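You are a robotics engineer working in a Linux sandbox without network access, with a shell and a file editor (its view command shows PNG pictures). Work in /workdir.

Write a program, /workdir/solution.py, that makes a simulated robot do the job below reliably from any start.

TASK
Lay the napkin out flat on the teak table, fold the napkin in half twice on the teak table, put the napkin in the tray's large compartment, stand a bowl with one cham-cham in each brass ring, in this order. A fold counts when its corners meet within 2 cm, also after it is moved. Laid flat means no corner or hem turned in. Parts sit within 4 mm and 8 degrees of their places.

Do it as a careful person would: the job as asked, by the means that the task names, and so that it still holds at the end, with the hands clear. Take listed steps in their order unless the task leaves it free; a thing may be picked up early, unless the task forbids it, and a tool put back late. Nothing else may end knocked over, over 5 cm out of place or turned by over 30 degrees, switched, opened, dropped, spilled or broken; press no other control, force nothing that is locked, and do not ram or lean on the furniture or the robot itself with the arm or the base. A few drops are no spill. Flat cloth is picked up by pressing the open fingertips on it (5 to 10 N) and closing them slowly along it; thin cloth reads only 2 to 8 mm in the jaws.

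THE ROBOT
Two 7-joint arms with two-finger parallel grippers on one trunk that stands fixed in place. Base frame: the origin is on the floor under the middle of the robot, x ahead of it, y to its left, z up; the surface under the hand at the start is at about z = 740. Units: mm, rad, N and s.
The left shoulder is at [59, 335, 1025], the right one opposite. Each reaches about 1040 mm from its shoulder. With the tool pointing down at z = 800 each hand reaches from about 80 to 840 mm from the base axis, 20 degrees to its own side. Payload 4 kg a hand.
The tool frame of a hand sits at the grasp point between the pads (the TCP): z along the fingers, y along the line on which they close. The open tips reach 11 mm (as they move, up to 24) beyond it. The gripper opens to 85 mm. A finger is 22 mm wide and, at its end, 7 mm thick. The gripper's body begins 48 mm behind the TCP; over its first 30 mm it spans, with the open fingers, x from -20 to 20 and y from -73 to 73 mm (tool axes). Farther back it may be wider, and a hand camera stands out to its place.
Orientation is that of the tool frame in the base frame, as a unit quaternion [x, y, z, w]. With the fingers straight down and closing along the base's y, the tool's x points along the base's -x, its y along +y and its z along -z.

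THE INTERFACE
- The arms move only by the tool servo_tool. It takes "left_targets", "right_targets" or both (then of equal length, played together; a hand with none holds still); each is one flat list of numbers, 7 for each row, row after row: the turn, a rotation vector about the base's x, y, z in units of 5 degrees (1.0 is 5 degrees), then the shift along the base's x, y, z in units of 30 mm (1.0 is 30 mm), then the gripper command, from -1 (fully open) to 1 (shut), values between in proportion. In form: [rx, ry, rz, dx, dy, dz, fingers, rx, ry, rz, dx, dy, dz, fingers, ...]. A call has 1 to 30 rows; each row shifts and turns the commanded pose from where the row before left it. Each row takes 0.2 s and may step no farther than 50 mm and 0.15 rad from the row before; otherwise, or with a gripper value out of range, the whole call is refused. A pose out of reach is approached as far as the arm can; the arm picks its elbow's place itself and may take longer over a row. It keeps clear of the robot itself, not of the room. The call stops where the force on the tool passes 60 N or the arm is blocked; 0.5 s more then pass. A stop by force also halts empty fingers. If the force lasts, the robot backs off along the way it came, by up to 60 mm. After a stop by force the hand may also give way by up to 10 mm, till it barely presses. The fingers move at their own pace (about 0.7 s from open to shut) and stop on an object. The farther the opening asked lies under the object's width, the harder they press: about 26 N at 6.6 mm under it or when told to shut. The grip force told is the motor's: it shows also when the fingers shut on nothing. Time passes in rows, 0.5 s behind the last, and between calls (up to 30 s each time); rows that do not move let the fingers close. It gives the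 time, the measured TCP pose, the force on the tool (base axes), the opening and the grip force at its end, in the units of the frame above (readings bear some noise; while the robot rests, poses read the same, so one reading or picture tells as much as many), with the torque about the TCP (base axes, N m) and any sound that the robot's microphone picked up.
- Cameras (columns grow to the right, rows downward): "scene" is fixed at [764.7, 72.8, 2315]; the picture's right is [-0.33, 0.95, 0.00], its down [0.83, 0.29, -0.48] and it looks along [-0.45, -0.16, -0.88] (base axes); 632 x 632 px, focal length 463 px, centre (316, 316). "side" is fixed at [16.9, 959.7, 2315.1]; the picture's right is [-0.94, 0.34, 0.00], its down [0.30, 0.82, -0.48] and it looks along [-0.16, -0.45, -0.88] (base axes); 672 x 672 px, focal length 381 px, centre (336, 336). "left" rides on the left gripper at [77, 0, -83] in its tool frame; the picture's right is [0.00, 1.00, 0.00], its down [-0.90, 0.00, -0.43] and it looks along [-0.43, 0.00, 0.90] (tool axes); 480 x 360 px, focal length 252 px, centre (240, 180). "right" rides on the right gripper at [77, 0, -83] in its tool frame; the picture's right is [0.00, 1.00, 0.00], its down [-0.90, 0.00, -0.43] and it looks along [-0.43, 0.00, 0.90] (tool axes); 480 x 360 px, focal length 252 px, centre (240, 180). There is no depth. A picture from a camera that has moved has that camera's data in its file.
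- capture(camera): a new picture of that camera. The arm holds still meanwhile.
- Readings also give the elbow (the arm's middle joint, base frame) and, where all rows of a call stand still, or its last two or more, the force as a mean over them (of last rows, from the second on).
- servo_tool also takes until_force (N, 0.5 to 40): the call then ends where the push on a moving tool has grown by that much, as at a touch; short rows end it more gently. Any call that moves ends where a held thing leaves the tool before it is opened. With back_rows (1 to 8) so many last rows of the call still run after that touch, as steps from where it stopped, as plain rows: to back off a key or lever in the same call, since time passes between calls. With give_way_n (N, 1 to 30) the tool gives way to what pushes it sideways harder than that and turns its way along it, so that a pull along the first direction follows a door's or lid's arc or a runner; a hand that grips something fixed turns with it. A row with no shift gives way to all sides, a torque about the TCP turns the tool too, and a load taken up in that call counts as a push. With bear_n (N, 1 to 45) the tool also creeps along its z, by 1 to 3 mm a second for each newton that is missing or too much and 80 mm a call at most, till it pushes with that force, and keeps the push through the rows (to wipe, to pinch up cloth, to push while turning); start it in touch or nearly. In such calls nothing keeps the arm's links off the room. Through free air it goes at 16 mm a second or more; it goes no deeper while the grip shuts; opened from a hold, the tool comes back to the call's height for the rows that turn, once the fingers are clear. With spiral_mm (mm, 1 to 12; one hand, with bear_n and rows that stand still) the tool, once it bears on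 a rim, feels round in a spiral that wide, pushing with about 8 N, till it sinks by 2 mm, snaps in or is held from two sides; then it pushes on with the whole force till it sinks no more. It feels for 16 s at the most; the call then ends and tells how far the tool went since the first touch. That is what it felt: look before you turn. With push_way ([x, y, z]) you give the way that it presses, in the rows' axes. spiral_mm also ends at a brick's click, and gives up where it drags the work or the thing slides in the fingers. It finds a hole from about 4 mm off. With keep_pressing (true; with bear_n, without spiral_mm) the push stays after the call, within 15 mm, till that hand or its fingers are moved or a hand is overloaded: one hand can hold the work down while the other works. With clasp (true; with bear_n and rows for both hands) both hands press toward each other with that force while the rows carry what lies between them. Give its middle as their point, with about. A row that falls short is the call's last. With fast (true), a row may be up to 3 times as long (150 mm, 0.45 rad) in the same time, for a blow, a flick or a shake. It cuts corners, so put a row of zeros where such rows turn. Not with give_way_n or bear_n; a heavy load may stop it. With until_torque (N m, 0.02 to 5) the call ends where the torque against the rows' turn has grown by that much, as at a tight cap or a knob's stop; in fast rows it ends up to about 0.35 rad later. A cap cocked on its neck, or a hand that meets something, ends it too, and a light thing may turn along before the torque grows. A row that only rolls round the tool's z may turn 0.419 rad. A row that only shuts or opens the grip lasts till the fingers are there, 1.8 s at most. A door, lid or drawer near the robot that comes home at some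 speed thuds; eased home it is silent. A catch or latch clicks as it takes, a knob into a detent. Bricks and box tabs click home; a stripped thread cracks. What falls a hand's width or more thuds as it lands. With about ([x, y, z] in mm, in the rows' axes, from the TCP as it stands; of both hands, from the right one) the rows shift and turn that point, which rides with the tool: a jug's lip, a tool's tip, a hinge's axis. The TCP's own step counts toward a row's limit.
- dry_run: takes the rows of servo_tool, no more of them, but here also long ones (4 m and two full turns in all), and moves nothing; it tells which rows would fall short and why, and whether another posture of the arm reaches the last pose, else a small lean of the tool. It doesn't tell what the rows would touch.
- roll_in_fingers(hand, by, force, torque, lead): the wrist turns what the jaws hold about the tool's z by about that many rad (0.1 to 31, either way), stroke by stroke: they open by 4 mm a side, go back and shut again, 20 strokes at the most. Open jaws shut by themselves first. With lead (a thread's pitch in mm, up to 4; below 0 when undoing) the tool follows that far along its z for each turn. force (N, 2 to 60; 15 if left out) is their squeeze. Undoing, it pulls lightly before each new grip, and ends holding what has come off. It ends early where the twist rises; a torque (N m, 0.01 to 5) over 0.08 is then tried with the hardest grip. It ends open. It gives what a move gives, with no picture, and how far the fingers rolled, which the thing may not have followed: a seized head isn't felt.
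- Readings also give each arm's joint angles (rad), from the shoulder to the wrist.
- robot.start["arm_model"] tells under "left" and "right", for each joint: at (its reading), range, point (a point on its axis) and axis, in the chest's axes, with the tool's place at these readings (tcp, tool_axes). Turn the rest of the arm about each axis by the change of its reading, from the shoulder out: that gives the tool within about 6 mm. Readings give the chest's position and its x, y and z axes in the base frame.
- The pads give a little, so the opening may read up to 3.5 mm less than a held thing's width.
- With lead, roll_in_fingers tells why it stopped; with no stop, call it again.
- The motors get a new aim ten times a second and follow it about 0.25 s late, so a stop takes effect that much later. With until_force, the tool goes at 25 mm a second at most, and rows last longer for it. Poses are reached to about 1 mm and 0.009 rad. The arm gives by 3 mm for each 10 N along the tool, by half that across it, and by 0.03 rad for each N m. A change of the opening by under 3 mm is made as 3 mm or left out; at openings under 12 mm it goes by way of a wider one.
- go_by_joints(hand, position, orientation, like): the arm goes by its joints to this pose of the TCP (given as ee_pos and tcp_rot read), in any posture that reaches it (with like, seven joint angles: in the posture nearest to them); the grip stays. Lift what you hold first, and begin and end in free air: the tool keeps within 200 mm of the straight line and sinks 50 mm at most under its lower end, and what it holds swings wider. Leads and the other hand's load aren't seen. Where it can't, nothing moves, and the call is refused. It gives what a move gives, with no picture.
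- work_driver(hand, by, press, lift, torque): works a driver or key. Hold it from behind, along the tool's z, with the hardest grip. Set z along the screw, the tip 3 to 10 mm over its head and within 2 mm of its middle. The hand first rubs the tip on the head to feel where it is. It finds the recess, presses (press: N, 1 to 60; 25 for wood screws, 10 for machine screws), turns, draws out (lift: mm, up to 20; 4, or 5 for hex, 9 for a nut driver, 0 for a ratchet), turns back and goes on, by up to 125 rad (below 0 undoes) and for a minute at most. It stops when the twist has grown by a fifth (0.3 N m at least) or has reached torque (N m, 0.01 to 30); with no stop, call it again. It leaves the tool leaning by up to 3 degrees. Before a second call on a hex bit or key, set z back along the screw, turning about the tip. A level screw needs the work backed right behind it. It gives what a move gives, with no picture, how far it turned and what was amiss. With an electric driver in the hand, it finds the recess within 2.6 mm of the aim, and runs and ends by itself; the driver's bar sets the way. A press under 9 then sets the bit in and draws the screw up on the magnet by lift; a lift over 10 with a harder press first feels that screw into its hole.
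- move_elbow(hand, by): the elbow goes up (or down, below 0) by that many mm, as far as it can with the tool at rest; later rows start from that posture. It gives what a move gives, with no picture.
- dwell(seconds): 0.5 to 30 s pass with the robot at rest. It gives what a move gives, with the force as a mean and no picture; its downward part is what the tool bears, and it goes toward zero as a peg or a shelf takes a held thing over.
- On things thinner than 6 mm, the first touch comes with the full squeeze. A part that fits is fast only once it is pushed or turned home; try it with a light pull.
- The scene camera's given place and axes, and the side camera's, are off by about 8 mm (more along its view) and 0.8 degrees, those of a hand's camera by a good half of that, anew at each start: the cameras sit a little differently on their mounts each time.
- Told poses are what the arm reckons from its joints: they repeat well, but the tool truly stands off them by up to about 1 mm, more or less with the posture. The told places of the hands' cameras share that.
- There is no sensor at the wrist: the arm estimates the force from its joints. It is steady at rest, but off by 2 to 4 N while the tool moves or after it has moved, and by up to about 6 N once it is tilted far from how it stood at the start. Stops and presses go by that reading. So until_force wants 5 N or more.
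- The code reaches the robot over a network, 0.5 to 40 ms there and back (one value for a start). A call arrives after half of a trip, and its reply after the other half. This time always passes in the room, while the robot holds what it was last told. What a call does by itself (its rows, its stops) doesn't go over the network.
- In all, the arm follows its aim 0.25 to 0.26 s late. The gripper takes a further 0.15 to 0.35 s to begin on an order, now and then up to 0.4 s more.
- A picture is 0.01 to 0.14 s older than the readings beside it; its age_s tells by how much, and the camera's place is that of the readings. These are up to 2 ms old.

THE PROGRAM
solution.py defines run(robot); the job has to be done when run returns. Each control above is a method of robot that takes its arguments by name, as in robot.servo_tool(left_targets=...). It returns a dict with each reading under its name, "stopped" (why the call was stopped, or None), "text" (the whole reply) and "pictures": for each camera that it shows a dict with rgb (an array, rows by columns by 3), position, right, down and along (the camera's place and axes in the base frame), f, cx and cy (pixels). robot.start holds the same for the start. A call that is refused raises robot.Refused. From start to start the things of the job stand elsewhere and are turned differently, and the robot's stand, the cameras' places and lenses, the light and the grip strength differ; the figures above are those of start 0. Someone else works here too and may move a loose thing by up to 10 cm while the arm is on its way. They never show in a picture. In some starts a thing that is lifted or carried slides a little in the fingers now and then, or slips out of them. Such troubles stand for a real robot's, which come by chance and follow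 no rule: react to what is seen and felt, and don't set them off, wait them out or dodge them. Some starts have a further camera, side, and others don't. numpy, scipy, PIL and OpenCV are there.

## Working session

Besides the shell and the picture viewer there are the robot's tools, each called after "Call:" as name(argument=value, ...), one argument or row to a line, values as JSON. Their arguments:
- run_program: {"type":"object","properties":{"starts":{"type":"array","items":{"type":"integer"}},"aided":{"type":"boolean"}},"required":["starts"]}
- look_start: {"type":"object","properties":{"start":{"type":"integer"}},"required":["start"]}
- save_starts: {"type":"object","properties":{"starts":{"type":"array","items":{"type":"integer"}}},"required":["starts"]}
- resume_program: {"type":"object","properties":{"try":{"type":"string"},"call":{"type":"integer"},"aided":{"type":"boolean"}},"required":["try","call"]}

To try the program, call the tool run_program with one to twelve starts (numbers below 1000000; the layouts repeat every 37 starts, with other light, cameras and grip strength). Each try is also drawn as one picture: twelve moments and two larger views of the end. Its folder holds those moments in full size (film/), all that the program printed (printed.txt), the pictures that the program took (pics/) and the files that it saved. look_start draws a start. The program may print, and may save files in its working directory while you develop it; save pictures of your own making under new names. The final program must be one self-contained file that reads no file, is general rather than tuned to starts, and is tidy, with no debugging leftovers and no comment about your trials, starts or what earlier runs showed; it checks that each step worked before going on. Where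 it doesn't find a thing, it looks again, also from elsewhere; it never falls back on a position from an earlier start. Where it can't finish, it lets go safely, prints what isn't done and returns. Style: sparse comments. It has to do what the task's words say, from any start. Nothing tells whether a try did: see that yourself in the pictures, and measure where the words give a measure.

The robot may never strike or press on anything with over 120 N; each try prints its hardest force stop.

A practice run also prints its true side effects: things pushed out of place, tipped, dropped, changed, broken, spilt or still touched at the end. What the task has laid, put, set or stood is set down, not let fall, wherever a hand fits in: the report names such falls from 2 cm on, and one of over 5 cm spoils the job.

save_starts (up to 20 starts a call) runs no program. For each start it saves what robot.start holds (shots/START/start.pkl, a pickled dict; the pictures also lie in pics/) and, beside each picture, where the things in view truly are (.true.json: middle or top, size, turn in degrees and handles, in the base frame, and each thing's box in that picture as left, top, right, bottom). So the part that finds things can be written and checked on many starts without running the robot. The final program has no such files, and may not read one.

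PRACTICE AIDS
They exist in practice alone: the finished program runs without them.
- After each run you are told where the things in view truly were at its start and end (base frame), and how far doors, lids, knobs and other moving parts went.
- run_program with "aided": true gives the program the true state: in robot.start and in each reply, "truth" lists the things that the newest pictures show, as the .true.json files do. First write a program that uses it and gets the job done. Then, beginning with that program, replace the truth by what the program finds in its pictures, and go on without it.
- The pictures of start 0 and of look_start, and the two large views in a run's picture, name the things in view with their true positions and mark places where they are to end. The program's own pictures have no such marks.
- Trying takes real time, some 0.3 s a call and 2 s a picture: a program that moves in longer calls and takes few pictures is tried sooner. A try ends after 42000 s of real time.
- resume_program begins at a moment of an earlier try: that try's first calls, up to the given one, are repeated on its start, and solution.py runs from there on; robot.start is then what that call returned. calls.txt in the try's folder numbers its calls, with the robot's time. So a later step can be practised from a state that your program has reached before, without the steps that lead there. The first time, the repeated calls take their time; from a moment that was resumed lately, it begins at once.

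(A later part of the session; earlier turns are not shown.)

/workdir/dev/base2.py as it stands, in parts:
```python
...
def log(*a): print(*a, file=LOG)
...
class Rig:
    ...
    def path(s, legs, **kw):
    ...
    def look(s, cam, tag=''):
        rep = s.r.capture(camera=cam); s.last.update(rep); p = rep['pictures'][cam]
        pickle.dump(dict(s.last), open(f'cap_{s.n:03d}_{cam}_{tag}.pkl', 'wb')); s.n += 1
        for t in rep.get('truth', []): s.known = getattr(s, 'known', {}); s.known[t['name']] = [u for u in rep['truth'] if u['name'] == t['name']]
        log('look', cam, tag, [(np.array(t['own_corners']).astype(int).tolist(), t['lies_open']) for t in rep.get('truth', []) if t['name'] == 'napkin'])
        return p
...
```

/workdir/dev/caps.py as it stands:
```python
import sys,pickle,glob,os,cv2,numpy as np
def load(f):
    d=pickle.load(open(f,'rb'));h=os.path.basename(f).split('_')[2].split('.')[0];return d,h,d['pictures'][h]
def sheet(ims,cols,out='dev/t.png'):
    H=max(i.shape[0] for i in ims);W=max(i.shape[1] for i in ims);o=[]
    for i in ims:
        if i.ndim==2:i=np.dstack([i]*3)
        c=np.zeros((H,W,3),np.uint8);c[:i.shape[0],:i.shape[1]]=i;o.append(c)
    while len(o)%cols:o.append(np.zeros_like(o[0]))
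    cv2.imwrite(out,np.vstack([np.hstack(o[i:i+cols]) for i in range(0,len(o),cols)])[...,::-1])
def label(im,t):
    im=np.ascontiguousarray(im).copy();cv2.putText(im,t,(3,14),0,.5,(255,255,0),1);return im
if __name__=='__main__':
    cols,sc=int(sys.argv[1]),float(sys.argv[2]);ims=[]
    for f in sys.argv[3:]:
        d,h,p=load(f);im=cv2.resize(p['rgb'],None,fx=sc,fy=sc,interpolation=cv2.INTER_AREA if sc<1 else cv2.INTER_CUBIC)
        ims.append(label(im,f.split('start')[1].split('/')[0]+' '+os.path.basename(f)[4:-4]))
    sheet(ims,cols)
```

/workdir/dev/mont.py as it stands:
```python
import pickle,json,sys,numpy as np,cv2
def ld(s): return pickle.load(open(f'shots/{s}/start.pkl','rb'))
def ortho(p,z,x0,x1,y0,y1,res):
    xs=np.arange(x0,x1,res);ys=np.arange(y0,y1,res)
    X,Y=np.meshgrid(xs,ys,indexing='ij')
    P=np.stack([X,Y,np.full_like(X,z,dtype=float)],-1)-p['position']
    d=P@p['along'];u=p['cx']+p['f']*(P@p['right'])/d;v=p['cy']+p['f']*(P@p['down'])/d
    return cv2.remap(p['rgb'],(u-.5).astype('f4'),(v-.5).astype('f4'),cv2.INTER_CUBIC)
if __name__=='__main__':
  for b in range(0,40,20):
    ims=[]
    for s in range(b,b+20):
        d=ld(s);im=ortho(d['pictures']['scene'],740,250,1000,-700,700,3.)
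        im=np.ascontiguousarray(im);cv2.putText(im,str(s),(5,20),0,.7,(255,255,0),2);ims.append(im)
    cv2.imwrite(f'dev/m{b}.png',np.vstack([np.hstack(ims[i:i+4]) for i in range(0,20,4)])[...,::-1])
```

View /workdir/dev/t.png

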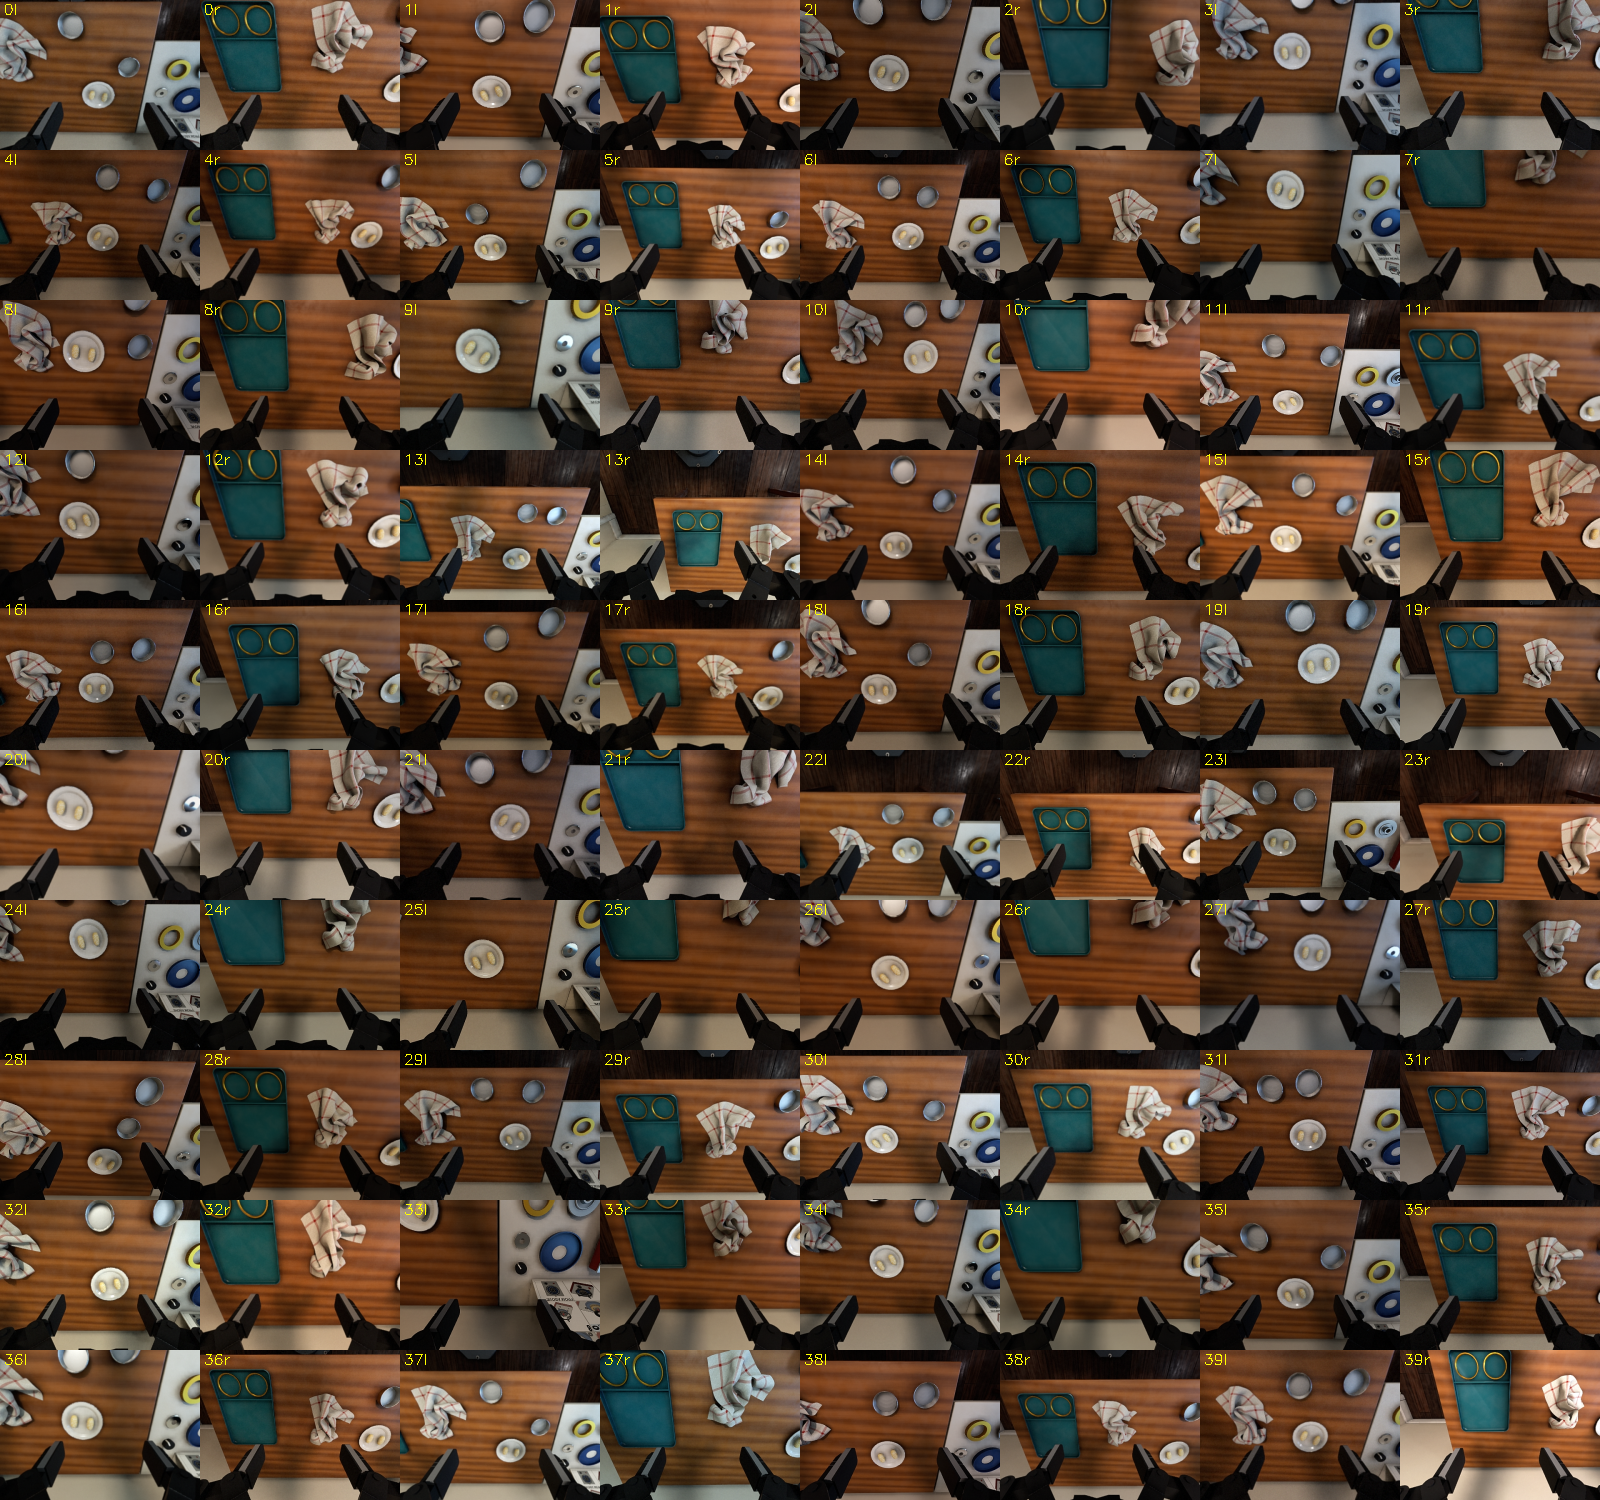

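```bash
cd /workdir && python3 - <<'EOF'
import sys,glob,cv2,numpy as np,json
sys.path.insert(0,'dev')
from caps import *
from mont import ortho
np.set_printoptions(precision=2,suppress=True)
R=[]
for s in list(range(40))+list(range(74,408,37)):
    d=pickle.load(open(f'shots/{s}/start.pkl','rb'))
    for h in ('left','right'):
        p=d['pictures'][h];L=np.log(cv2.blur(p['rgb'].astype('f4'),(3,3))+4)
        c=np.dstack([L[...,0]-L[...,1],L[...,1]-L[...,2],L[...,1]])
        w=(c[...,0]>.25)&(c[...,1]>.2)&(p['rgb'][...,0]>45);w[230:]=0
        W=np.median(c[w],0);lo=np.percentile(c[w],2,0)
        T={t['name']:t for t in json.load(open(f'shots/{s}/pics/000_{h}.true.json'))['things']}
        def at(n,k=.2):
            if n not in T or 'box' not in T[n]: return np.full(3,np.nan)
            l,t,r,b=T[n]['box']
            if l<=0 or t<=0 or r>=479 or b>230: return np.full(3,np.nan)
            return np.median(c[int(t+k*(b-t)):int(b-k*(b-t)),int(l+k*(r-l)):int(r-k*(r-l))].reshape(-1,3),0)
        R.append(np.r_[W,at('napkin',.3),at('sweets plate',.15),at('teal tray',.3),at('coconut cham-cham',.3)])
R=np.array(R)
for i,n in enumerate(['wood','nap','plate','tray','sweet']):
    X=R[:,3*i:3*i+3];D=X-R[:,:3]
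    print(n,(~np.isnan(X[:,0])).sum(),'abs',np.nanmean(X,0),np.nanmin(X,0),np.nanmax(X,0),'rel wood',np.nanmean(D,0),np.nanmin(D,0),np.nanmax(D,0))
ims=[]
for f in [glob.glob(f'runs/016_start{s}/cap*{t}*')[0] for s,t in [(1,'right_nap0'),(2,'right_nap2'),(3,'right_nap2'),(11,'right_nap2'),(22,'right_nap2'),(13,'right_nap2'),(25,'left_nap2'),(21,'left_nap2')]]:
    p=load(f)[2];L=np.log(cv2.GaussianBlur(p['rgb'].astype('f4'),(0,0),1)+4);a=L[...,0]-L[...,1];b=L[...,1]-L[...,2]
    ims+=[cv2.resize(i,(400,300)) for i in (p['rgb'],cv2.applyColorMap(np.clip((np.minimum(a,b)+.1)*300,0,255).astype('u1'),cv2.COLORMAP_JET)[...,::-1])]
sheet(ims,4)
EOF
```

```text
wood 100 abs [0.53 0.62 4.17] [0.34 0.44 3.72] [0.65 0.93 4.53] rel wood [0. 0. 0.] [0. 0. 0.] [0. 0. 0.]
nap 32 abs [0.11 0.12 4.78] [ 0.02 -0.01  4.41] [0.2  0.27 5.11] rel wood [-0.41 -0.46  0.56] [-0.48 -0.67  0.2 ] [-0.36 -0.34  0.79]
plate 16 abs [0.04 0.07 5.07] [-0.03 -0.01  4.89] [0.12 0.17 5.26] rel wood [-0.49 -0.61  1.07] [-0.52 -0.72  0.97] [-0.45 -0.51  1.22]
tray 8 abs [-1.09 -0.04  4.18] [-1.17 -0.17  4.06] [-1.    0.03  4.38] rel wood [-1.6  -0.59 -0.02] [-1.67 -0.63 -0.08] [-1.52 -0.54  0.03]
sweet 36 abs [0.12 0.31 5.14] [0.03 0.18 4.81] [0.2  0.47 5.45] rel wood [-0.42 -0.35  1.07] [-0.48 -0.5   0.37] [-0.32 -0.12  1.29]
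```

View /workdir/dev/t.png

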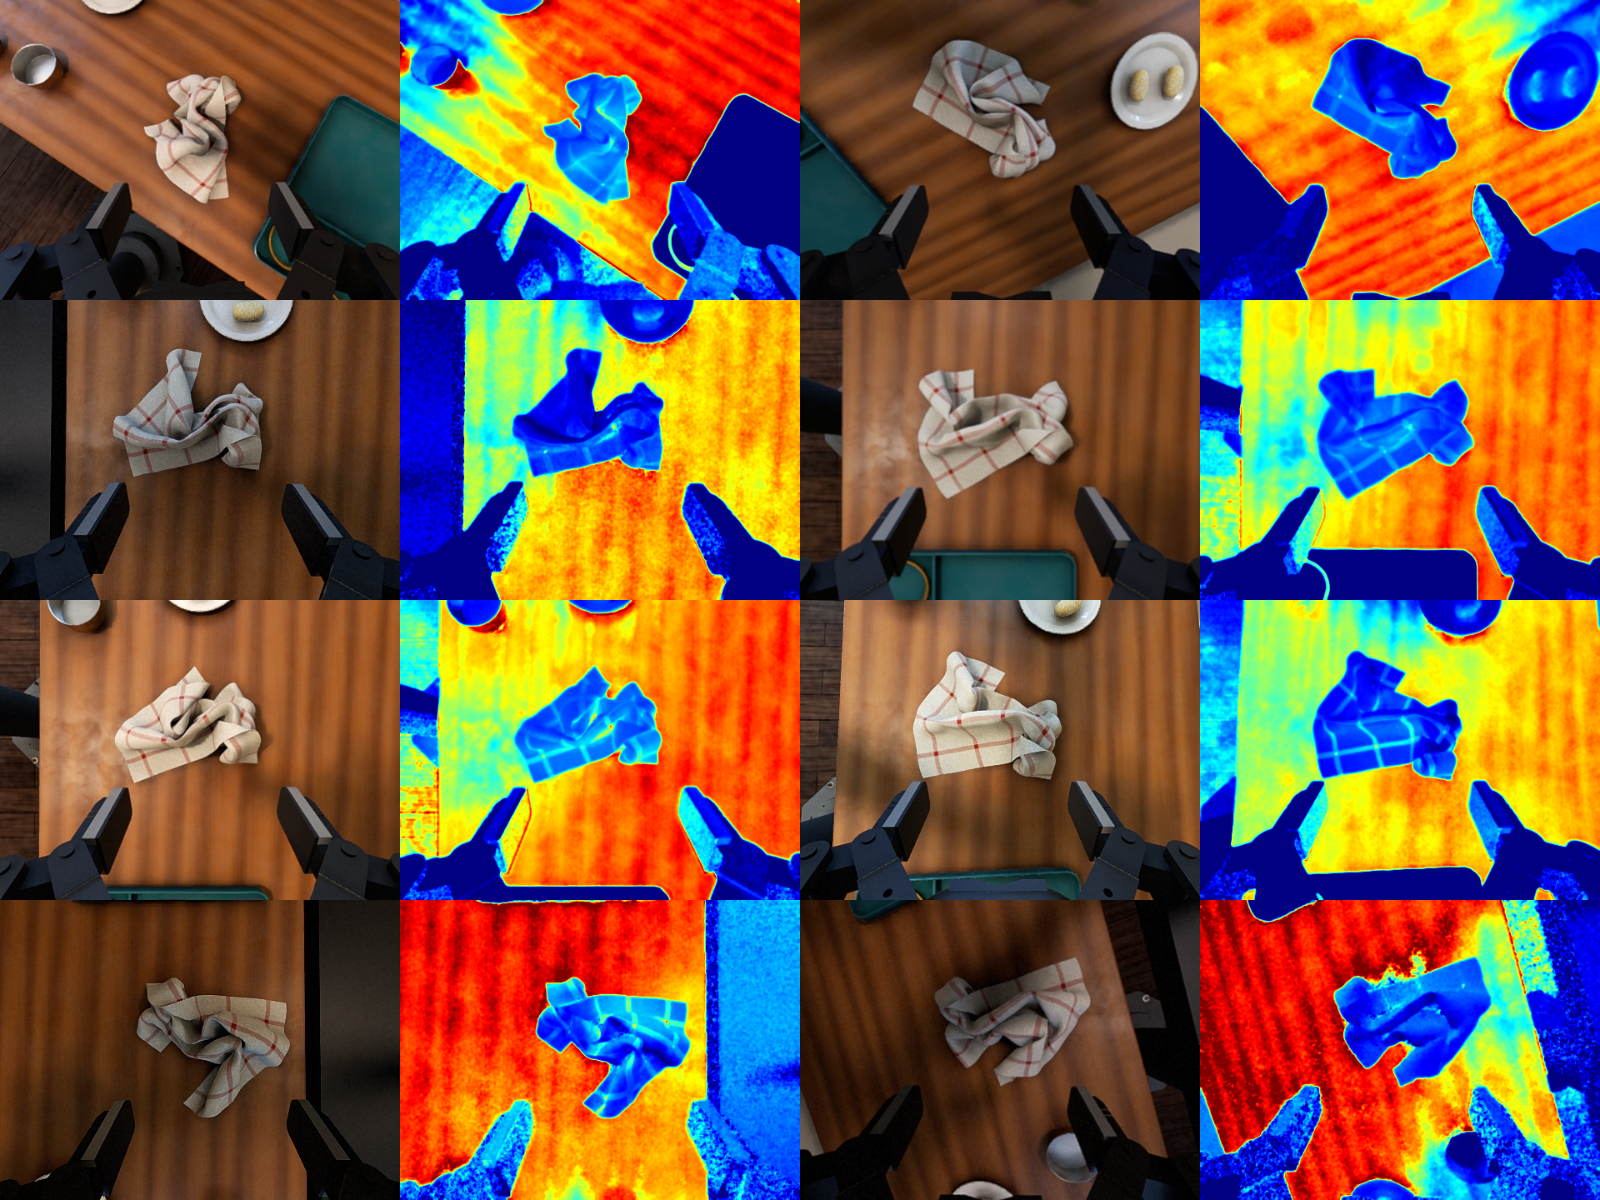

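```bash
cd /workdir
python3 - <<'EOF'
import sys,glob,cv2,numpy as np,json
sys.path.insert(0,'dev')
from caps import *
from mont import ortho
d=pickle.load(open('shots/13/start.pkl','rb'))
ims=[]
for cam in ('right','scene','side'):
    if cam not in d['pictures']: continue
    im=np.ascontiguousarray(ortho(d['pictures'][cam],0,-400,1100,-1400,100,3.))
    im=(255*(im/255.)**.6).astype('u1')
    for y in range(-1400,100,200): cv2.line(im,((y+1400)//3,0),((y+1400)//3,10),(0,255,0));cv2.putText(im,str(y),((y+1400)//3,22),0,.35,(0,255,0))
    ims.append(im)
sheet(ims,3)
EOF
```

```text
(no output)
```

View /workdir/dev/t.png

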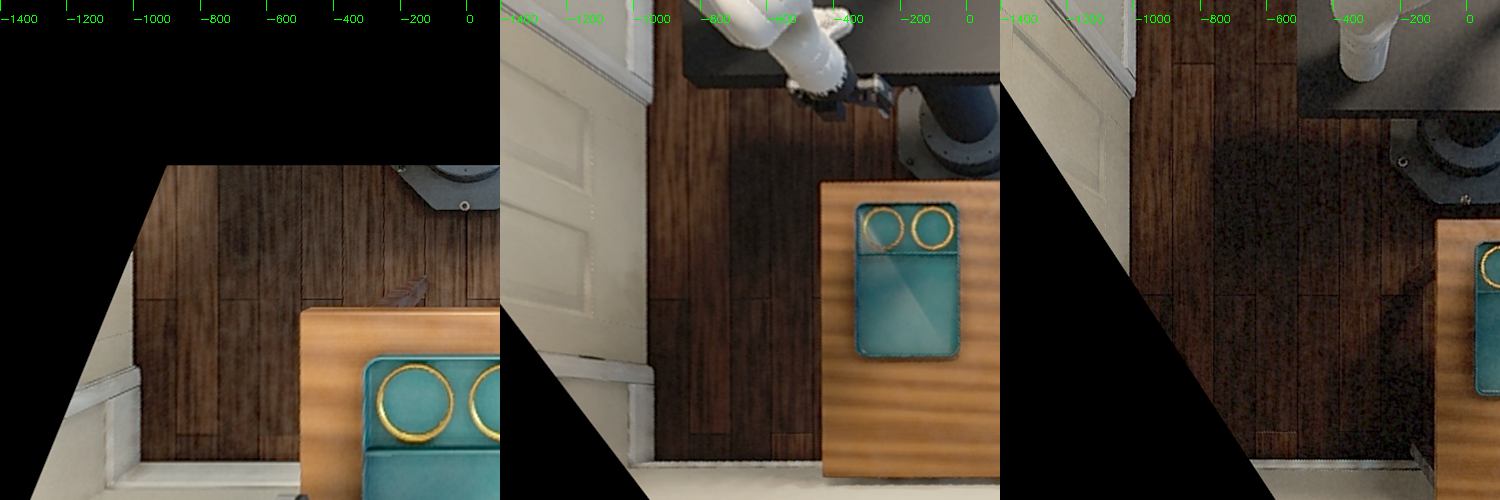

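```bash
cd /workdir && cat > dev/p1.py <<'EOF'
"""Lay out and fold the napkin, put it in the tray, and serve two bowls of cham-cham."""
import itertools

import cv2
import numpy as np
from scipy import ndimage
from scipy.optimize import minimize
from scipy.spatial.transform import Rotation

TABLE = 740.0
NAPKIN, FIRST_STRIPE, STRIPE_PITCH = 310.0, 31.0, 62.0
TRAY_FLOOR, TRAY_RIM = TABLE + 4, TABLE + 18
RING_TOP, RING_INNER, RING_OUTER = TABLE + 8, 36.0, 41.0
BOWL_RADIUS, BOWL_HEIGHT = 37.5, 28.0
PLATE_RADIUS, PLATE_RIM, PLATE_FLOOR = 70.0, TABLE + 16, TABLE + 5
SWEET_WIDTH, SWEET_HEIGHT = 24.0, 20.0

HANDS = ('left', 'right')
SIDE = {'left': 1, 'right': -1}
OTHER = {'left': 'right', 'right': 'left'}
SHOULDER = {hand: np.array([59.0, 335.0 * side, 1025.0]) for hand, side in SIDE.items()}
CAMERA_AT = np.array([77.0, 0.0, -83.0])
CAMERA_AXES = np.array([[0, 1, 0], [-0.9027, 0, -0.4302], [-0.4302, 0, 0.9027]])
OPEN = 85.0


class Trouble(Exception):
    """A step did not work out."""


def norm(v):
    return float(np.linalg.norm(v))


def unit(v):
    return np.asarray(v, float) / (norm(v) + 1e-9)


def heading(v):
    return float(np.degrees(np.arctan2(v[1], v[0])))


def way(degrees):
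    return np.array([np.cos(np.radians(degrees)), np.sin(np.radians(degrees))])


def left_of(v):
    return np.array([-v[1], v[0]])


# ---------------------------------------------------------------- pictures

def mount_offset(picture):
    """Shift (mm) and roll (rad) of a hand camera on its mount, from the edges of the open pads."""
    edges = [((11, 44, 6), (11, 44, -23.5), (0, 1, 0), 2), ((11, 49.2, -2), (11, 49.2, -23.5), (0, -1, 0), 2),
             ((11, 45, -25.5), (11, 48.2, -25.5), (0, 0, 1), 2), ((11, 43, 8.7), (11, 44, 8.7), (0, 0, 1), 0),
             ((-11, 42.5, 4), (-11, 42.5, -20), (-1, 0, 0), 0), ((7, 42.5, 11.8), (-6, 42.5, 11.8), (0, 0, 1), 0)]
    pairs, channels = [], []
    for (start, end, brighter, channel), side in itertools.product(edges, (1, -1)):
        line = np.linspace(start, end, 8)
        pairs.append(np.stack([line + 0.5 * np.array(brighter), line - 0.5 * np.array(brighter)]) * (1, side, 1))
        channels += [channel] * 8
    points = (np.concatenate(pairs, 1) - CAMERA_AT) @ CAMERA_AXES.T
    root = np.sqrt(picture['rgb'].astype(np.float32))

    def contrast(image, guesses):
        seen = points - guesses[:, None, None, :3]
        u, v = np.moveaxis(seen[..., :2] / seen[..., 2:] * picture['f'], -1, 0)
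        roll = guesses[:, 3, None, None] / 200
        where = [picture['cy'] - 0.5 + v + roll * u, picture['cx'] - 0.5 + u - roll * v, np.broadcast_to(channels, u.shape)]
        level = ndimage.map_coordinates(image, where, order=1)
        return (level[:, 0] - level[:, 1]).mean(1)

    grid = np.mgrid[-11:12, -11:12, -18:19:2, 0:1].reshape(4, -1).T.astype(float)
    best = grid[np.argmax(contrast(cv2.GaussianBlur(root, (0, 0), 1.5), grid))]
    fine = cv2.GaussianBlur(root, (0, 0), 0.8)
    best = minimize(lambda guess: -contrast(fine, guess[None])[0], best, method='Nelder-Mead',
                    options={'initial_simplex': np.vstack([best, best + np.eye(4)]), 'xatol': 0.03, 'fatol': 1e-3}).x
    return best[:3] - (0, 0, 1), best[3] / 200


class Shot:
    """A picture from a hand camera, with the mount's offset taken out."""

    def __init__(self, picture, offset):
        axes = np.array([picture['right'], picture['down'], picture['along']], float)
        self.rgb = picture['rgb'].astype(np.float32)
        self.centre = np.array(picture['position']) + offset[0] @ axes
        self.axes = Rotation.from_rotvec([0, 0, offset[1]]).as_matrix() @ axes
        self.f, self.cx, self.cy = picture['f'], picture['cx'], picture['cy']

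    def sample(self, points):
        """The colours at these points, and which of them are in view and clear of the open fingers."""
        seen = (points - self.centre) @ self.axes.T
        u, v = np.moveaxis(seen[..., :2] / np.maximum(seen[..., 2:], 1) * self.f, -1, 0)
        inside = (abs(u) < self.cx - 2) & (abs(v) < self.cy - 2)
        clear = (v < 25 + 0.5 * np.maximum(abs(u) - 135, 0)) | ((abs(u) < 64) & (v < 130))
        colours = cv2.remap(self.rgb, (u + self.cx - 0.5).astype(np.float32), (v + self.cy - 0.5).astype(np.float32),
                            cv2.INTER_CUBIC)
        return np.maximum(colours, 0), inside & clear


class Plan:
    """The level z seen from straight above, put together from shots. Rows run along x, columns along y."""

    def __init__(self, shots, z, centre, half, scale):
        size = np.broadcast_to(2 * np.asarray(half) / scale, 2).astype(int)
        self.scale, self.origin = scale, np.asarray(centre[:2], float) - half
        self.xy = self.origin + scale * np.moveaxis(np.mgrid[:size[0], :size[1]], 0, -1)
        points = np.dstack([self.xy, np.full(size, z)])
        self.rgb, best = np.zeros((*size, 3), np.float32), np.zeros(size)
        for shot in shots:
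            colours, clear = shot.sample(points)
            steepness = clear * (shot.centre[2] - z) / np.linalg.norm(points - shot.centre, axis=-1)
            self.rgb[steepness > best] = colours[steepness > best]
            best = np.maximum(best, steepness)
        self.seen = best > 0
        level = np.log(self.blur(self.rgb, 1.0) + 4)
        self.red, self.yellow, self.light = level[..., 0] - level[..., 1], level[..., 1] - level[..., 2], level[..., 1]
        self.woody = np.minimum(self.red, self.yellow)
        self.teal = self.seen & (self.red < -0.3)

    def blur(self, image, mm):
        return cv2.GaussianBlur(image.astype(np.float32), (0, 0), mm / self.scale)

    def disc(self, mm):
        width = 2 * max(1, round(mm / self.scale)) + 1
        return cv2.getStructuringElement(cv2.MORPH_ELLIPSE, (width, width))

    def shape(self, mask, operation, mm):
        return cv2.morphologyEx(mask.astype(np.uint8), operation, self.disc(mm)) > 0

    def within(self, centre, radius):
        return np.linalg.norm(self.xy - centre, axis=-1) < radius

    def at(self, image, points):
        index = (np.asarray(points) - self.origin) / self.scale
        return ndimage.map_coordinates(image.astype(np.float32), np.moveaxis(index, -1, 0), order=1)

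    def peaks(self, score, least, apart):
        found, score = [], score.copy()
        while score.max() > least:
            index = np.unravel_index(np.argmax(score), score.shape)
            found.append(self.xy[index])
            score[self.within(self.xy[index], apart)] = least
        return found

    def roundness(self, radius):
        """For each centre, the share of a circle of this radius that runs along an edge."""
        root = self.blur(np.sqrt(self.rgb), 0.7 * self.scale)
        gx, gy = (np.gradient(root, axis=axis) for axis in (0, 1))
        gain = self.shape(self.seen, cv2.MORPH_ERODE, 3 * self.scale) / ((gx ** 2 + gy ** 2).sum(-1) + 0.25)
        reach = int(radius / self.scale) + 5
        x, y = np.mgrid[-reach:reach + 1, -reach:reach + 1]
        band = np.exp(-0.5 * (np.hypot(x, y) - radius / self.scale) ** 2)
        twice = 2 * np.arctan2(y, x)
        return sum(cv2.filter2D((part.sum(-1) * gain).astype(np.float32), -1, band * turn / band.sum(),
                                borderType=cv2.BORDER_CONSTANT)
                   for part, turn in ((gx ** 2 - gy ** 2, np.cos(twice)), (2 * gx * gy, np.sin(twice))))

    def greyness(self, radius):
        """For each centre, the share of a disc that is neither wood nor tray."""
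        disc = self.disc(radius).astype(np.float32)
        grey = self.seen & (self.red < 0.3) & ~self.teal & (self.light > 3)
        return cv2.filter2D(grey.astype(np.float32), -1, disc / disc.sum())


def largest(mask, weight=None):
    labels, count = ndimage.label(mask)
    if not count:
        return mask
    return labels == 1 + np.argmax(ndimage.sum(mask if weight is None else weight, labels, range(1, count + 1)))


def find_table(plan):
    """Lower and upper corner of the teak top."""
    wood = plan.seen & (plan.woody > 0.22)
    if not wood.any():
        return None
    typical = np.percentile(plan.light[wood], 70)
    top = plan.shape(wood & (plan.light > typical - 0.65), cv2.MORPH_OPEN, 8)
    top = ndimage.binary_fill_holes(largest(plan.shape(top | plan.teal, cv2.MORPH_CLOSE, 8)))
    ends = []
    for axis in (1, 0):
        rows = np.flatnonzero(top.any(1 - axis))
        part = (slice(None), rows) if axis else (rows, slice(None))
        share = top[part].sum(axis) / np.maximum(plan.seen[part].sum(axis), 20)
        ends.append(np.flatnonzero(largest(ndimage.binary_closing(share > 0.4, np.ones(15))))[[0, -1]])
    return plan.origin + plan.scale * np.array(ends).T


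def find_tray(plan):
    """Lower and upper corner of the tray's rim."""
    tray = largest(plan.shape(plan.shape(plan.teal, cv2.MORPH_CLOSE, 8), cv2.MORPH_OPEN, 6))
    if tray.sum() * plan.scale ** 2 < 15000:
        return None
    return np.array([plan.xy[tray].min(0), plan.xy[tray].max(0)])


def find_rings(plan):
    brass = plan.seen & (plan.red > -0.2)
    reach = int((RING_OUTER + 5) / plan.scale)
    radius = plan.scale * np.hypot(*np.mgrid[-reach:reach + 1, -reach:reach + 1])
    ring = (radius > RING_INNER) & (radius < RING_OUTER)
    around = (abs(radius - RING_INNER + 2) < 2) | (abs(radius - RING_OUTER - 2) < 2)
    score = cv2.filter2D(plan.blur(brass, 0.8), -1, ring / ring.sum() - around / around.sum())
    return plan.peaks(score, 0.35, 2 * RING_OUTER)


def find_dishes(plan, radius, allowed=True):
    """Centres of round grey or white dishes, the clearest first."""
    return plan.peaks(plan.roundness(radius) * (plan.greyness(radius - 4) > 0.6) * allowed, 0.33, 1.7 * radius)


def find_sweets(plan, allowed=True):
    """Centre and heading of each cham-cham."""
    pale = plan.seen & allowed & (plan.red < 0.3) & ~plan.teal & (plan.light > 3.5)
    if pale.sum() < 50:
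        return []
    tint = plan.blur(plan.yellow - 0.5 * plan.red, 1.5)
    white = np.percentile(tint[pale], 25)
    labels, count = ndimage.label(plan.shape(pale & (tint > white + 0.11), cv2.MORPH_OPEN, 6))
    found = []
    for label in range(1, count + 1):
        points = plan.xy[ndimage.binary_fill_holes(labels == label)]
        spread, axes = np.linalg.eigh(np.cov(points.T))
        width, length = 4 * np.sqrt(spread)
        if 17 < width < 35 and 35 < length < 60:
            found.append((points.mean(0), heading(axes[:, 1])))
    return found


class Corner:
    """A tip of the napkin's outline: its place, the ways its two edges leave it, and how like a true corner it is."""

    def __init__(self, index, place, ahead, back):
        self.index, self.place, self.ahead, self.back = index, place, ahead, back
        self.inward = unit(left_of(ahead) - left_of(back))
        self.angle = float(np.degrees(np.arccos(np.clip(ahead @ back, -1, 1))))
        self.square = self.pattern = 0.0

    @property
    def clean(self):
        return self.square > 0.85 and self.pattern > 0.5


class Cloth:
    """The napkin as it lies in a plan."""

    def __init__(self, plan, allowed):
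        self.plan = plan
        pale = plan.seen & allowed & (plan.red > -0.2) & (plan.light > 2.6)
        pink = plan.red - plan.yellow
        pink = np.maximum(pink - plan.blur(pink, 9), 0)
        stripes = pale & (pink > 0.13) & (plan.woody < 0.35)
        core = largest(plan.shape(pale & (plan.woody < 0.3), cv2.MORPH_OPEN, 4), stripes)
        if (core & stripes).sum() * plan.scale ** 2 < 300:
            raise Trouble('the napkin is not in view')
        white = np.median(plan.woody[core])
        self.mask = self.grow(plan.shape(stripes & core, cv2.MORPH_DILATE, 5) & (plan.woody < white + 0.08), ~pale, white)
        self.pink = plan.blur(pink * self.mask, 1.5)
        self.area = self.mask.sum() * plan.scale ** 2
        self.centre = plan.xy[self.mask].mean(0)
        self.whole = not (plan.shape(self.mask, cv2.MORPH_DILATE, 4) & ~np.pad(plan.seen[1:-1, 1:-1], 1)).any()
        self.outline = self.trace()
        self.corners = self.find_corners()

    def grow(self, seeds, barred, white):
        """Floods from the stripes and from plain wood, so that glare beside the cloth goes to the wood."""
        plan = self.plan
        markers = np.where(barred | plan.shape(plan.woody > white + 0.24, cv2.MORPH_ERODE, 2), 1, 2 * seeds)
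        relief = np.dstack([250 * plan.woody + 60, 70 * np.log(plan.blur(plan.rgb[..., 2], 1) + 4) - 150, 0 * plan.woody])
        flooded = cv2.watershed(np.clip(relief, 0, 255).astype(np.uint8), markers.astype(np.int32))
        mask = plan.blur(np.select([flooded == 2, flooded < 0], [1, 0.5]), 1.2) > 0.5
        return ndimage.binary_fill_holes(largest(plan.shape(mask, cv2.MORPH_OPEN, 2), seeds))

    def trace(self):
        """The outline, counterclockwise, a point for each millimetre."""
        contour = max(cv2.findContours(self.mask.astype(np.uint8), cv2.RETR_EXTERNAL, cv2.CHAIN_APPROX_NONE)[0], key=len)
        points = self.plan.origin + self.plan.scale * contour[:, 0, ::-1]
        if cv2.contourArea(points.astype(np.float32), oriented=True) < 0:
            points = points[::-1]
        points = ndimage.gaussian_filter1d(points, 1.0, axis=0, mode='wrap')
        run = np.r_[0, np.cumsum(np.linalg.norm(np.diff(points, axis=0), axis=1))]
        return np.column_stack([np.interp(np.arange(0, run[-1]), run, column) for column in points.T])

    def find_corners(self):
        outline = self.outline
        ahead, back = np.roll(outline, -14, 0) - outline, np.roll(outline, 14, 0) - outline
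        inner = np.degrees(np.arctan2(back[:, 1], back[:, 0]) - np.arctan2(ahead[:, 1], ahead[:, 0])) % 360
        corners = []
        for index in np.flatnonzero((inner < 140) & (inner == ndimage.minimum_filter1d(inner, 25, mode='wrap'))):
            arms = [np.take(outline, index + sign * np.arange(5, 26), 0, mode='wrap') for sign in (1, -1)]
            ways = [unit(arm[10:].mean(0) - arm[:11].mean(0)) for arm in arms]
            normals = np.array([left_of(w) for w in ways])
            place = np.linalg.lstsq(normals, [n @ arm.mean(0) for n, arm in zip(normals, arms)], rcond=None)[0]
            corner = Corner(index, place if norm(place - outline[index]) < 7 else outline[index], *ways)
            self.judge(corner)
            corners.append(corner)
        return corners

    def judge(self, corner):
        """Compares the outline with a right angle, and the stripes with those of a true corner."""
        sides = np.array([way(heading(corner.inward) + turn) for turn in (-45, 45)])
        grid = np.moveaxis(np.mgrid[-13:28:2, -13:28:2], 0, -1)
        cloth, quadrant = self.plan.at(self.mask, corner.place + grid @ sides), (grid > 0).all(-1)
        weight = np.exp(-np.linalg.norm(grid, axis=-1) / 15)
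        corner.square = 1 - (weight * abs(cloth - quadrant)).sum() / (weight * quadrant).sum()
        grid = np.moveaxis(np.mgrid[4:50:2, 4:50:2], 0, -1)
        stripes = np.exp(-0.5 * ((grid - FIRST_STRIPE) / 4) ** 2).sum(-1)
        seen = self.plan.at(self.pink, corner.place + grid @ sides) + 1e-6 * grid[..., 0]
        corner.pattern = float(np.corrcoef(seen.ravel(), stripes.ravel())[0, 1])

    def quadrangle(self):
        """The outline's four corners, counterclockwise, by lines fitted to its sides."""
        box = cv2.boxPoints(cv2.minAreaRect(self.outline.astype(np.float32)))
        if cv2.contourArea(box, oriented=True) < 0:
            box = box[::-1]
        sides = np.roll(box, -1, 0) - box
        gaps = np.array([(self.outline - start) @ left_of(unit(side)) for start, side in zip(box, sides)])
        lines = []
        for k in range(4):
            points = self.outline[np.argmin(gaps, 0) == k]
            line = cv2.fitLine(points.astype(np.float32), cv2.DIST_HUBER, 0, 0.01, 0.01).ravel()
            lines.append((left_of(line[:2]), left_of(line[:2]) @ line[2:]))
        return np.array([np.linalg.lstsq([lines[k - 1][0], lines[k][0]], [lines[k - 1][1], lines[k][1]], rcond=None)[0]
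                         for k in range(4)])
EOF
cat > dev/vt.py <<'EOF'
import sys,glob,pickle,os,time
sys.path.insert(0,'/workdir/dev')
from caps import *
exec(open('/workdir/dev/p1.py').read())
np.set_printoptions(precision=1,suppress=True)
_O={}
def offs(s):
    if s not in _O:
        f=f'/workdir/dev/off/{s}.pkl'
        if not os.path.exists(f):
            os.makedirs('/workdir/dev/off',exist_ok=True)
            d=pickle.load(open(f'/workdir/shots/{s}/start.pkl','rb'));pickle.dump({h:mount_offset(d['pictures'][h]) for h in HANDS},open(f,'wb'))
        _O[s]=pickle.load(open(f,'rb'))
    return _O[s]
def shot(f):
    d,h,p=load(f)
    o=d['offsets'] if 'offsets' in d else offs(int(f.split('start')[1].split('/')[0]))
    T={}
    for t in d.get('truth',[]):T.setdefault(t['name'],[]).append(t)
    return Shot(p,o[h]),T
def px(plan,p): return tuple(int(round(v)) for v in ((np.array(p[:2])-plan.origin)/plan.scale)[::-1])
def img(plan): return np.ascontiguousarray((255*np.clip(plan.rgb/max(np.percentile(plan.rgb,99),1),0,1)**.8).astype('u1'))
def draw(c,T=None):
    im=img(c.plan)
    for p in c.outline[::3]: cv2.circle(im,px(c.plan,p),0,(0,255,255),-1)
    for k in c.corners:
        u=px(c.plan,k.place);cv2.circle(im,u,3,(0,255,0) if k.clean else (255,255,0),-1)
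        cv2.putText(im,f'{k.square*100:.0f}/{k.pattern*100:.0f}',px(c.plan,k.place-16*k.inward+[4,-18]),0,.4,(255,255,255),1)
    if T and 'napkin' in T:
        for q in T['napkin'][0]['own_corners']: cv2.circle(im,px(c.plan,q),5,(255,0,255),1)
    return im
EOF
cat > dev/t1.py <<'EOF'
exec(open('/workdir/dev/vt.py').read())
ims=[]
for s in (1,2,3,7,9,11,13,21,22,23,25,33):
    best=None
    for f in sorted(glob.glob(f'runs/016_start{s}/cap_*nap*')):
        sh,T=shot(f)
        if 'napkin' not in T: continue
        c=np.array(T['napkin'][0]['centre']);v=unit(c-sh.centre);sc=-v[2]+v@unit(sh.axes[2]-.25*sh.axes[1])
        if best is None or sc>best[0]:best=(sc,sh,T,c)
    _,sh,T,c=best
    plan=Plan([sh],741,c,170,1.);al=np.ones_like(plan.seen)
    for t in T.get('sweets plate',[]): al&=~plan.within(t['centre'][:2],76)
    t0=time.time();cl=Cloth(plan,al)
    ims.append(label(cv2.resize(draw(cl,T),(400,400)),f'{s} {cl.whole}'))
sheet(ims,4)
EOF
time python3 dev/t1.py
```

```text
real	0m4.246s
user	0m3.836s
sys	0m0.522s
```

View /workdir/dev/t.png

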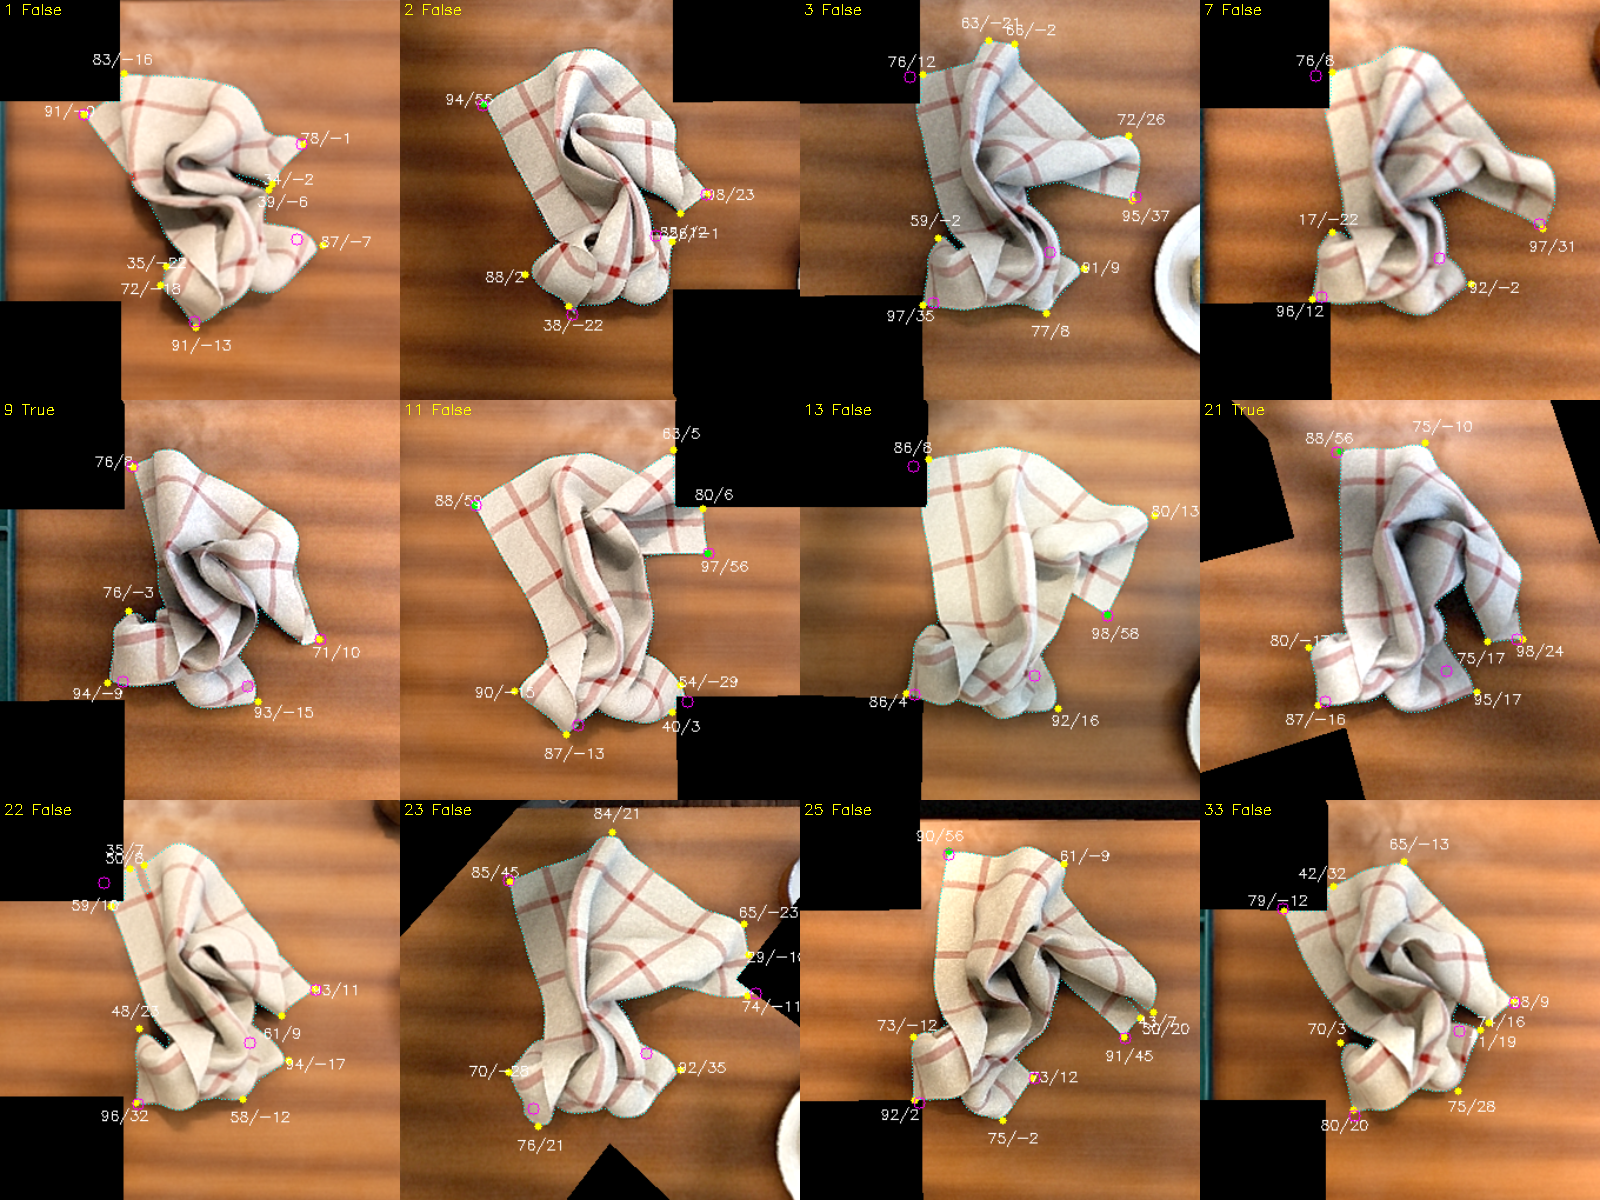

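```bash
cd /workdir && ls runs/011_start148/cap* | head -20 | tr '\n' ' '; cat > dev/t2.py <<'EOF'
exec(open('/workdir/dev/vt.py').read())
ims=[]
for f in sorted(glob.glob('runs/011_start148/cap*right*')):
    sh,T=shot(f)
    if sh.centre[2]>1000 and 'napkin' in T and T['napkin'][0]['lies_open']>.9:
        sh.sample0=sh.sample
        sh.sample=lambda p,sh=sh:(sh.sample0(p)[0],np.ones(p.shape[:2],bool))
        q=np.array(T['napkin'][0]['own_corners']);plan=Plan([sh],741,q.mean(0),190,1.);cl=Cloth(plan,plan.seen)
        print(f,q,cl.quadrangle(),[(k.place,round(k.square,2),round(k.pattern,2)) for k in cl.corners])
        D=np.array(plan.peaks(cl.pink,.5*cl.pink.max(),30));print(D[np.lexsort((D[:,1],D[:,0]//30))].reshape(-1,2).astype(int).tolist(),cl.pink.max())
        ims+=[draw(cl,T),np.clip(cl.pink*400,0,255).astype('u1')]
sheet(ims,2)
for s in (1,2,3,7,9,11,13,21,22,23,25,33):
    fs=sorted(glob.glob(f'runs/016_start{s}/cap*'))
    S=[shot(f) for f in fs if any(t in f for t in('ov','nap2','tray','plate'))and 'overbowl' not in f]
    d=pickle.load(open(f'shots/{s}/start.pkl','rb'));st=[Shot(d['pictures'][h],offs(s)[h]) for h in HANDS]
    T={}
    for _,t in S: T.update(t)
    tr=np.array(T['teal tray'][0]['centre'][:2]);c=tr+[100,308]
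    plan=Plan([x[0] for x in S]+st,740,(600,c[1]),(520,640),3.);tb=find_table(plan)
    p2=Plan([x[0] for x in S]+st,TRAY_RIM,tr,220,1.5);ty=find_tray(p2)
    print(s,(tb-c).ravel(),(ty-tr).ravel(),end=' ')
    for f in fs:
        sh,t=shot(f)
        if 'rings' in f or 'tray' in f: print('R',[r-tr for r in find_rings(Plan([sh],RING_TOP,tr-[100,0],(70,120),.5))],end=' ')
    print()
EOF
time python3 dev/t2.py
```

```text
runs/011_start148/cap_000_left.pkl runs/011_start148/cap_001_right.pkl runs/011_start148/cap_002_left.pkl runs/011_start148/cap_003_right.pkl runs/011_start148/cap_004_left.pkl runs/011_start148/cap_005_right.pkl runs/011_start148/cap_006_left.pkl runs/011_start148/cap_007_right.pkl runs/011_start148/cap_008_right.pkl runs/011_start148/cap_009_left.pkl runs/011_start148/cap_010_right.pkl runs/011_start148/cap_011_left.pkl runs/011_start148/cap_012_right.pkl runs/011_start148/cap_008_right.pkl [[ 379. -219.  741.]
 [ 367.   90.  745.]
 [ 676.   93.  749.]
 [ 683. -216.  741.]] [[ 362.8   93.7]
 [ 361.2 -218.4]
 [ 695.1 -214.5]
 [ 670.1   97.9]] [(array([ 336.2, -154.3]), np.float64(0.47), 0.02), (array([ 351.6, -138.8]), np.float64(-0.4), -0.18), (array([ 374.7, -220. ]), np.float64(0.82), 0.66), (array([ 671.1, -233.6]), np.float64(0.64), -0.2), (array([ 692.6, -218.5]), np.float64(0.61), 0.06), (array([ 682.7, -186.6]), np.float64(0.06), -0.14), (array([ 714.5, -218.8]), np.float64(0.49), -0.21), (array([ 689.5, -138.3]), np.float64(0.37), 0.16), (array([678.5,  96.2]), np.float64(0.94), 0.44), (array([360.3,  92.1]), np.float64(0.89), 0.6), (array([ 336.2, -120.7]), np.float64(0.73), -0.14)]
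[[400, -185], [399, -124], [399, -62], [398, 1], [394, 65], [462, -183], [463, -121], [462, -59], [462, 3], [459, 66], [526, -181], [526, -119], [525, -57], [525, 6], [524, 69], [588, -181], [589, -118], [589, -55], [588, 7], [588, 70], [650, -54], [650, 8], [649, 71]] 0.82077974
1 [-297. -481.  300.  485.] [-152.5 -100.   155.   108.5] R [] R [array([-101.5,   49.5]), array([-102.5,  -49. ])] 
2 [-299. -484.  292.  485.] [-155.5 -103.   152.   107. ] R [array([-103.5,   52. ])] R [array([-103.5,   52. ])] 
3 [-301. -484.  299.  482.] [-148.  -104.5  158.   107. ] R [] R [array([-102.,  -49.])] 
7 [-295. -478.  299.  482.] [ -86.5 -103.   159.5  107. ] R [] R [array([-100. ,  -49.5])] 
9 [-298. -487.  296.  485.] [-152.5 -103.   153.5  105.5] R [] R [array([-101.5,  -48.5])] 
11 [-300. -487.  294.  485.] [-154.  -104.5  152.   105.5] R [] R [array([-103.5,   48.5]), array([-103.,  -50.])] 
13 [-300. -484.  294.  407.] [-155.5 -103.   152.   104. ] R [] R [array([-103.5,   50.5]), array([-103.5,  -48.5])] 
21 [-297. -481.  285.  485.] [-155.5 -101.5  153.5  105.5] R [array([-100.,   52.])] R [array([-100.,   52.])] 
22 [-299. -487.  295.  485.] [-152.5 -104.5  152.   101. ] R [] R [array([-102.5,   50. ]), array([-102.5,  -49. ])] 
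23 [-297. -484.  300.  485.] [-151.  -103.   153.5  104. ] R [] R [array([-101.,   50.]), array([-101. ,  -48.5])] 
25 [-298. -475.  293.  485.] [ -62.5 -103.   153.5  105.5] R [] R [] 
33 [-298. -484.  296.  203.] [-151.  -103.   153.5  105.5] R [] R [array([-103.,  -49.])] 
real	0m2.538s
user	0m2.602s
sys	0m0.323s
```

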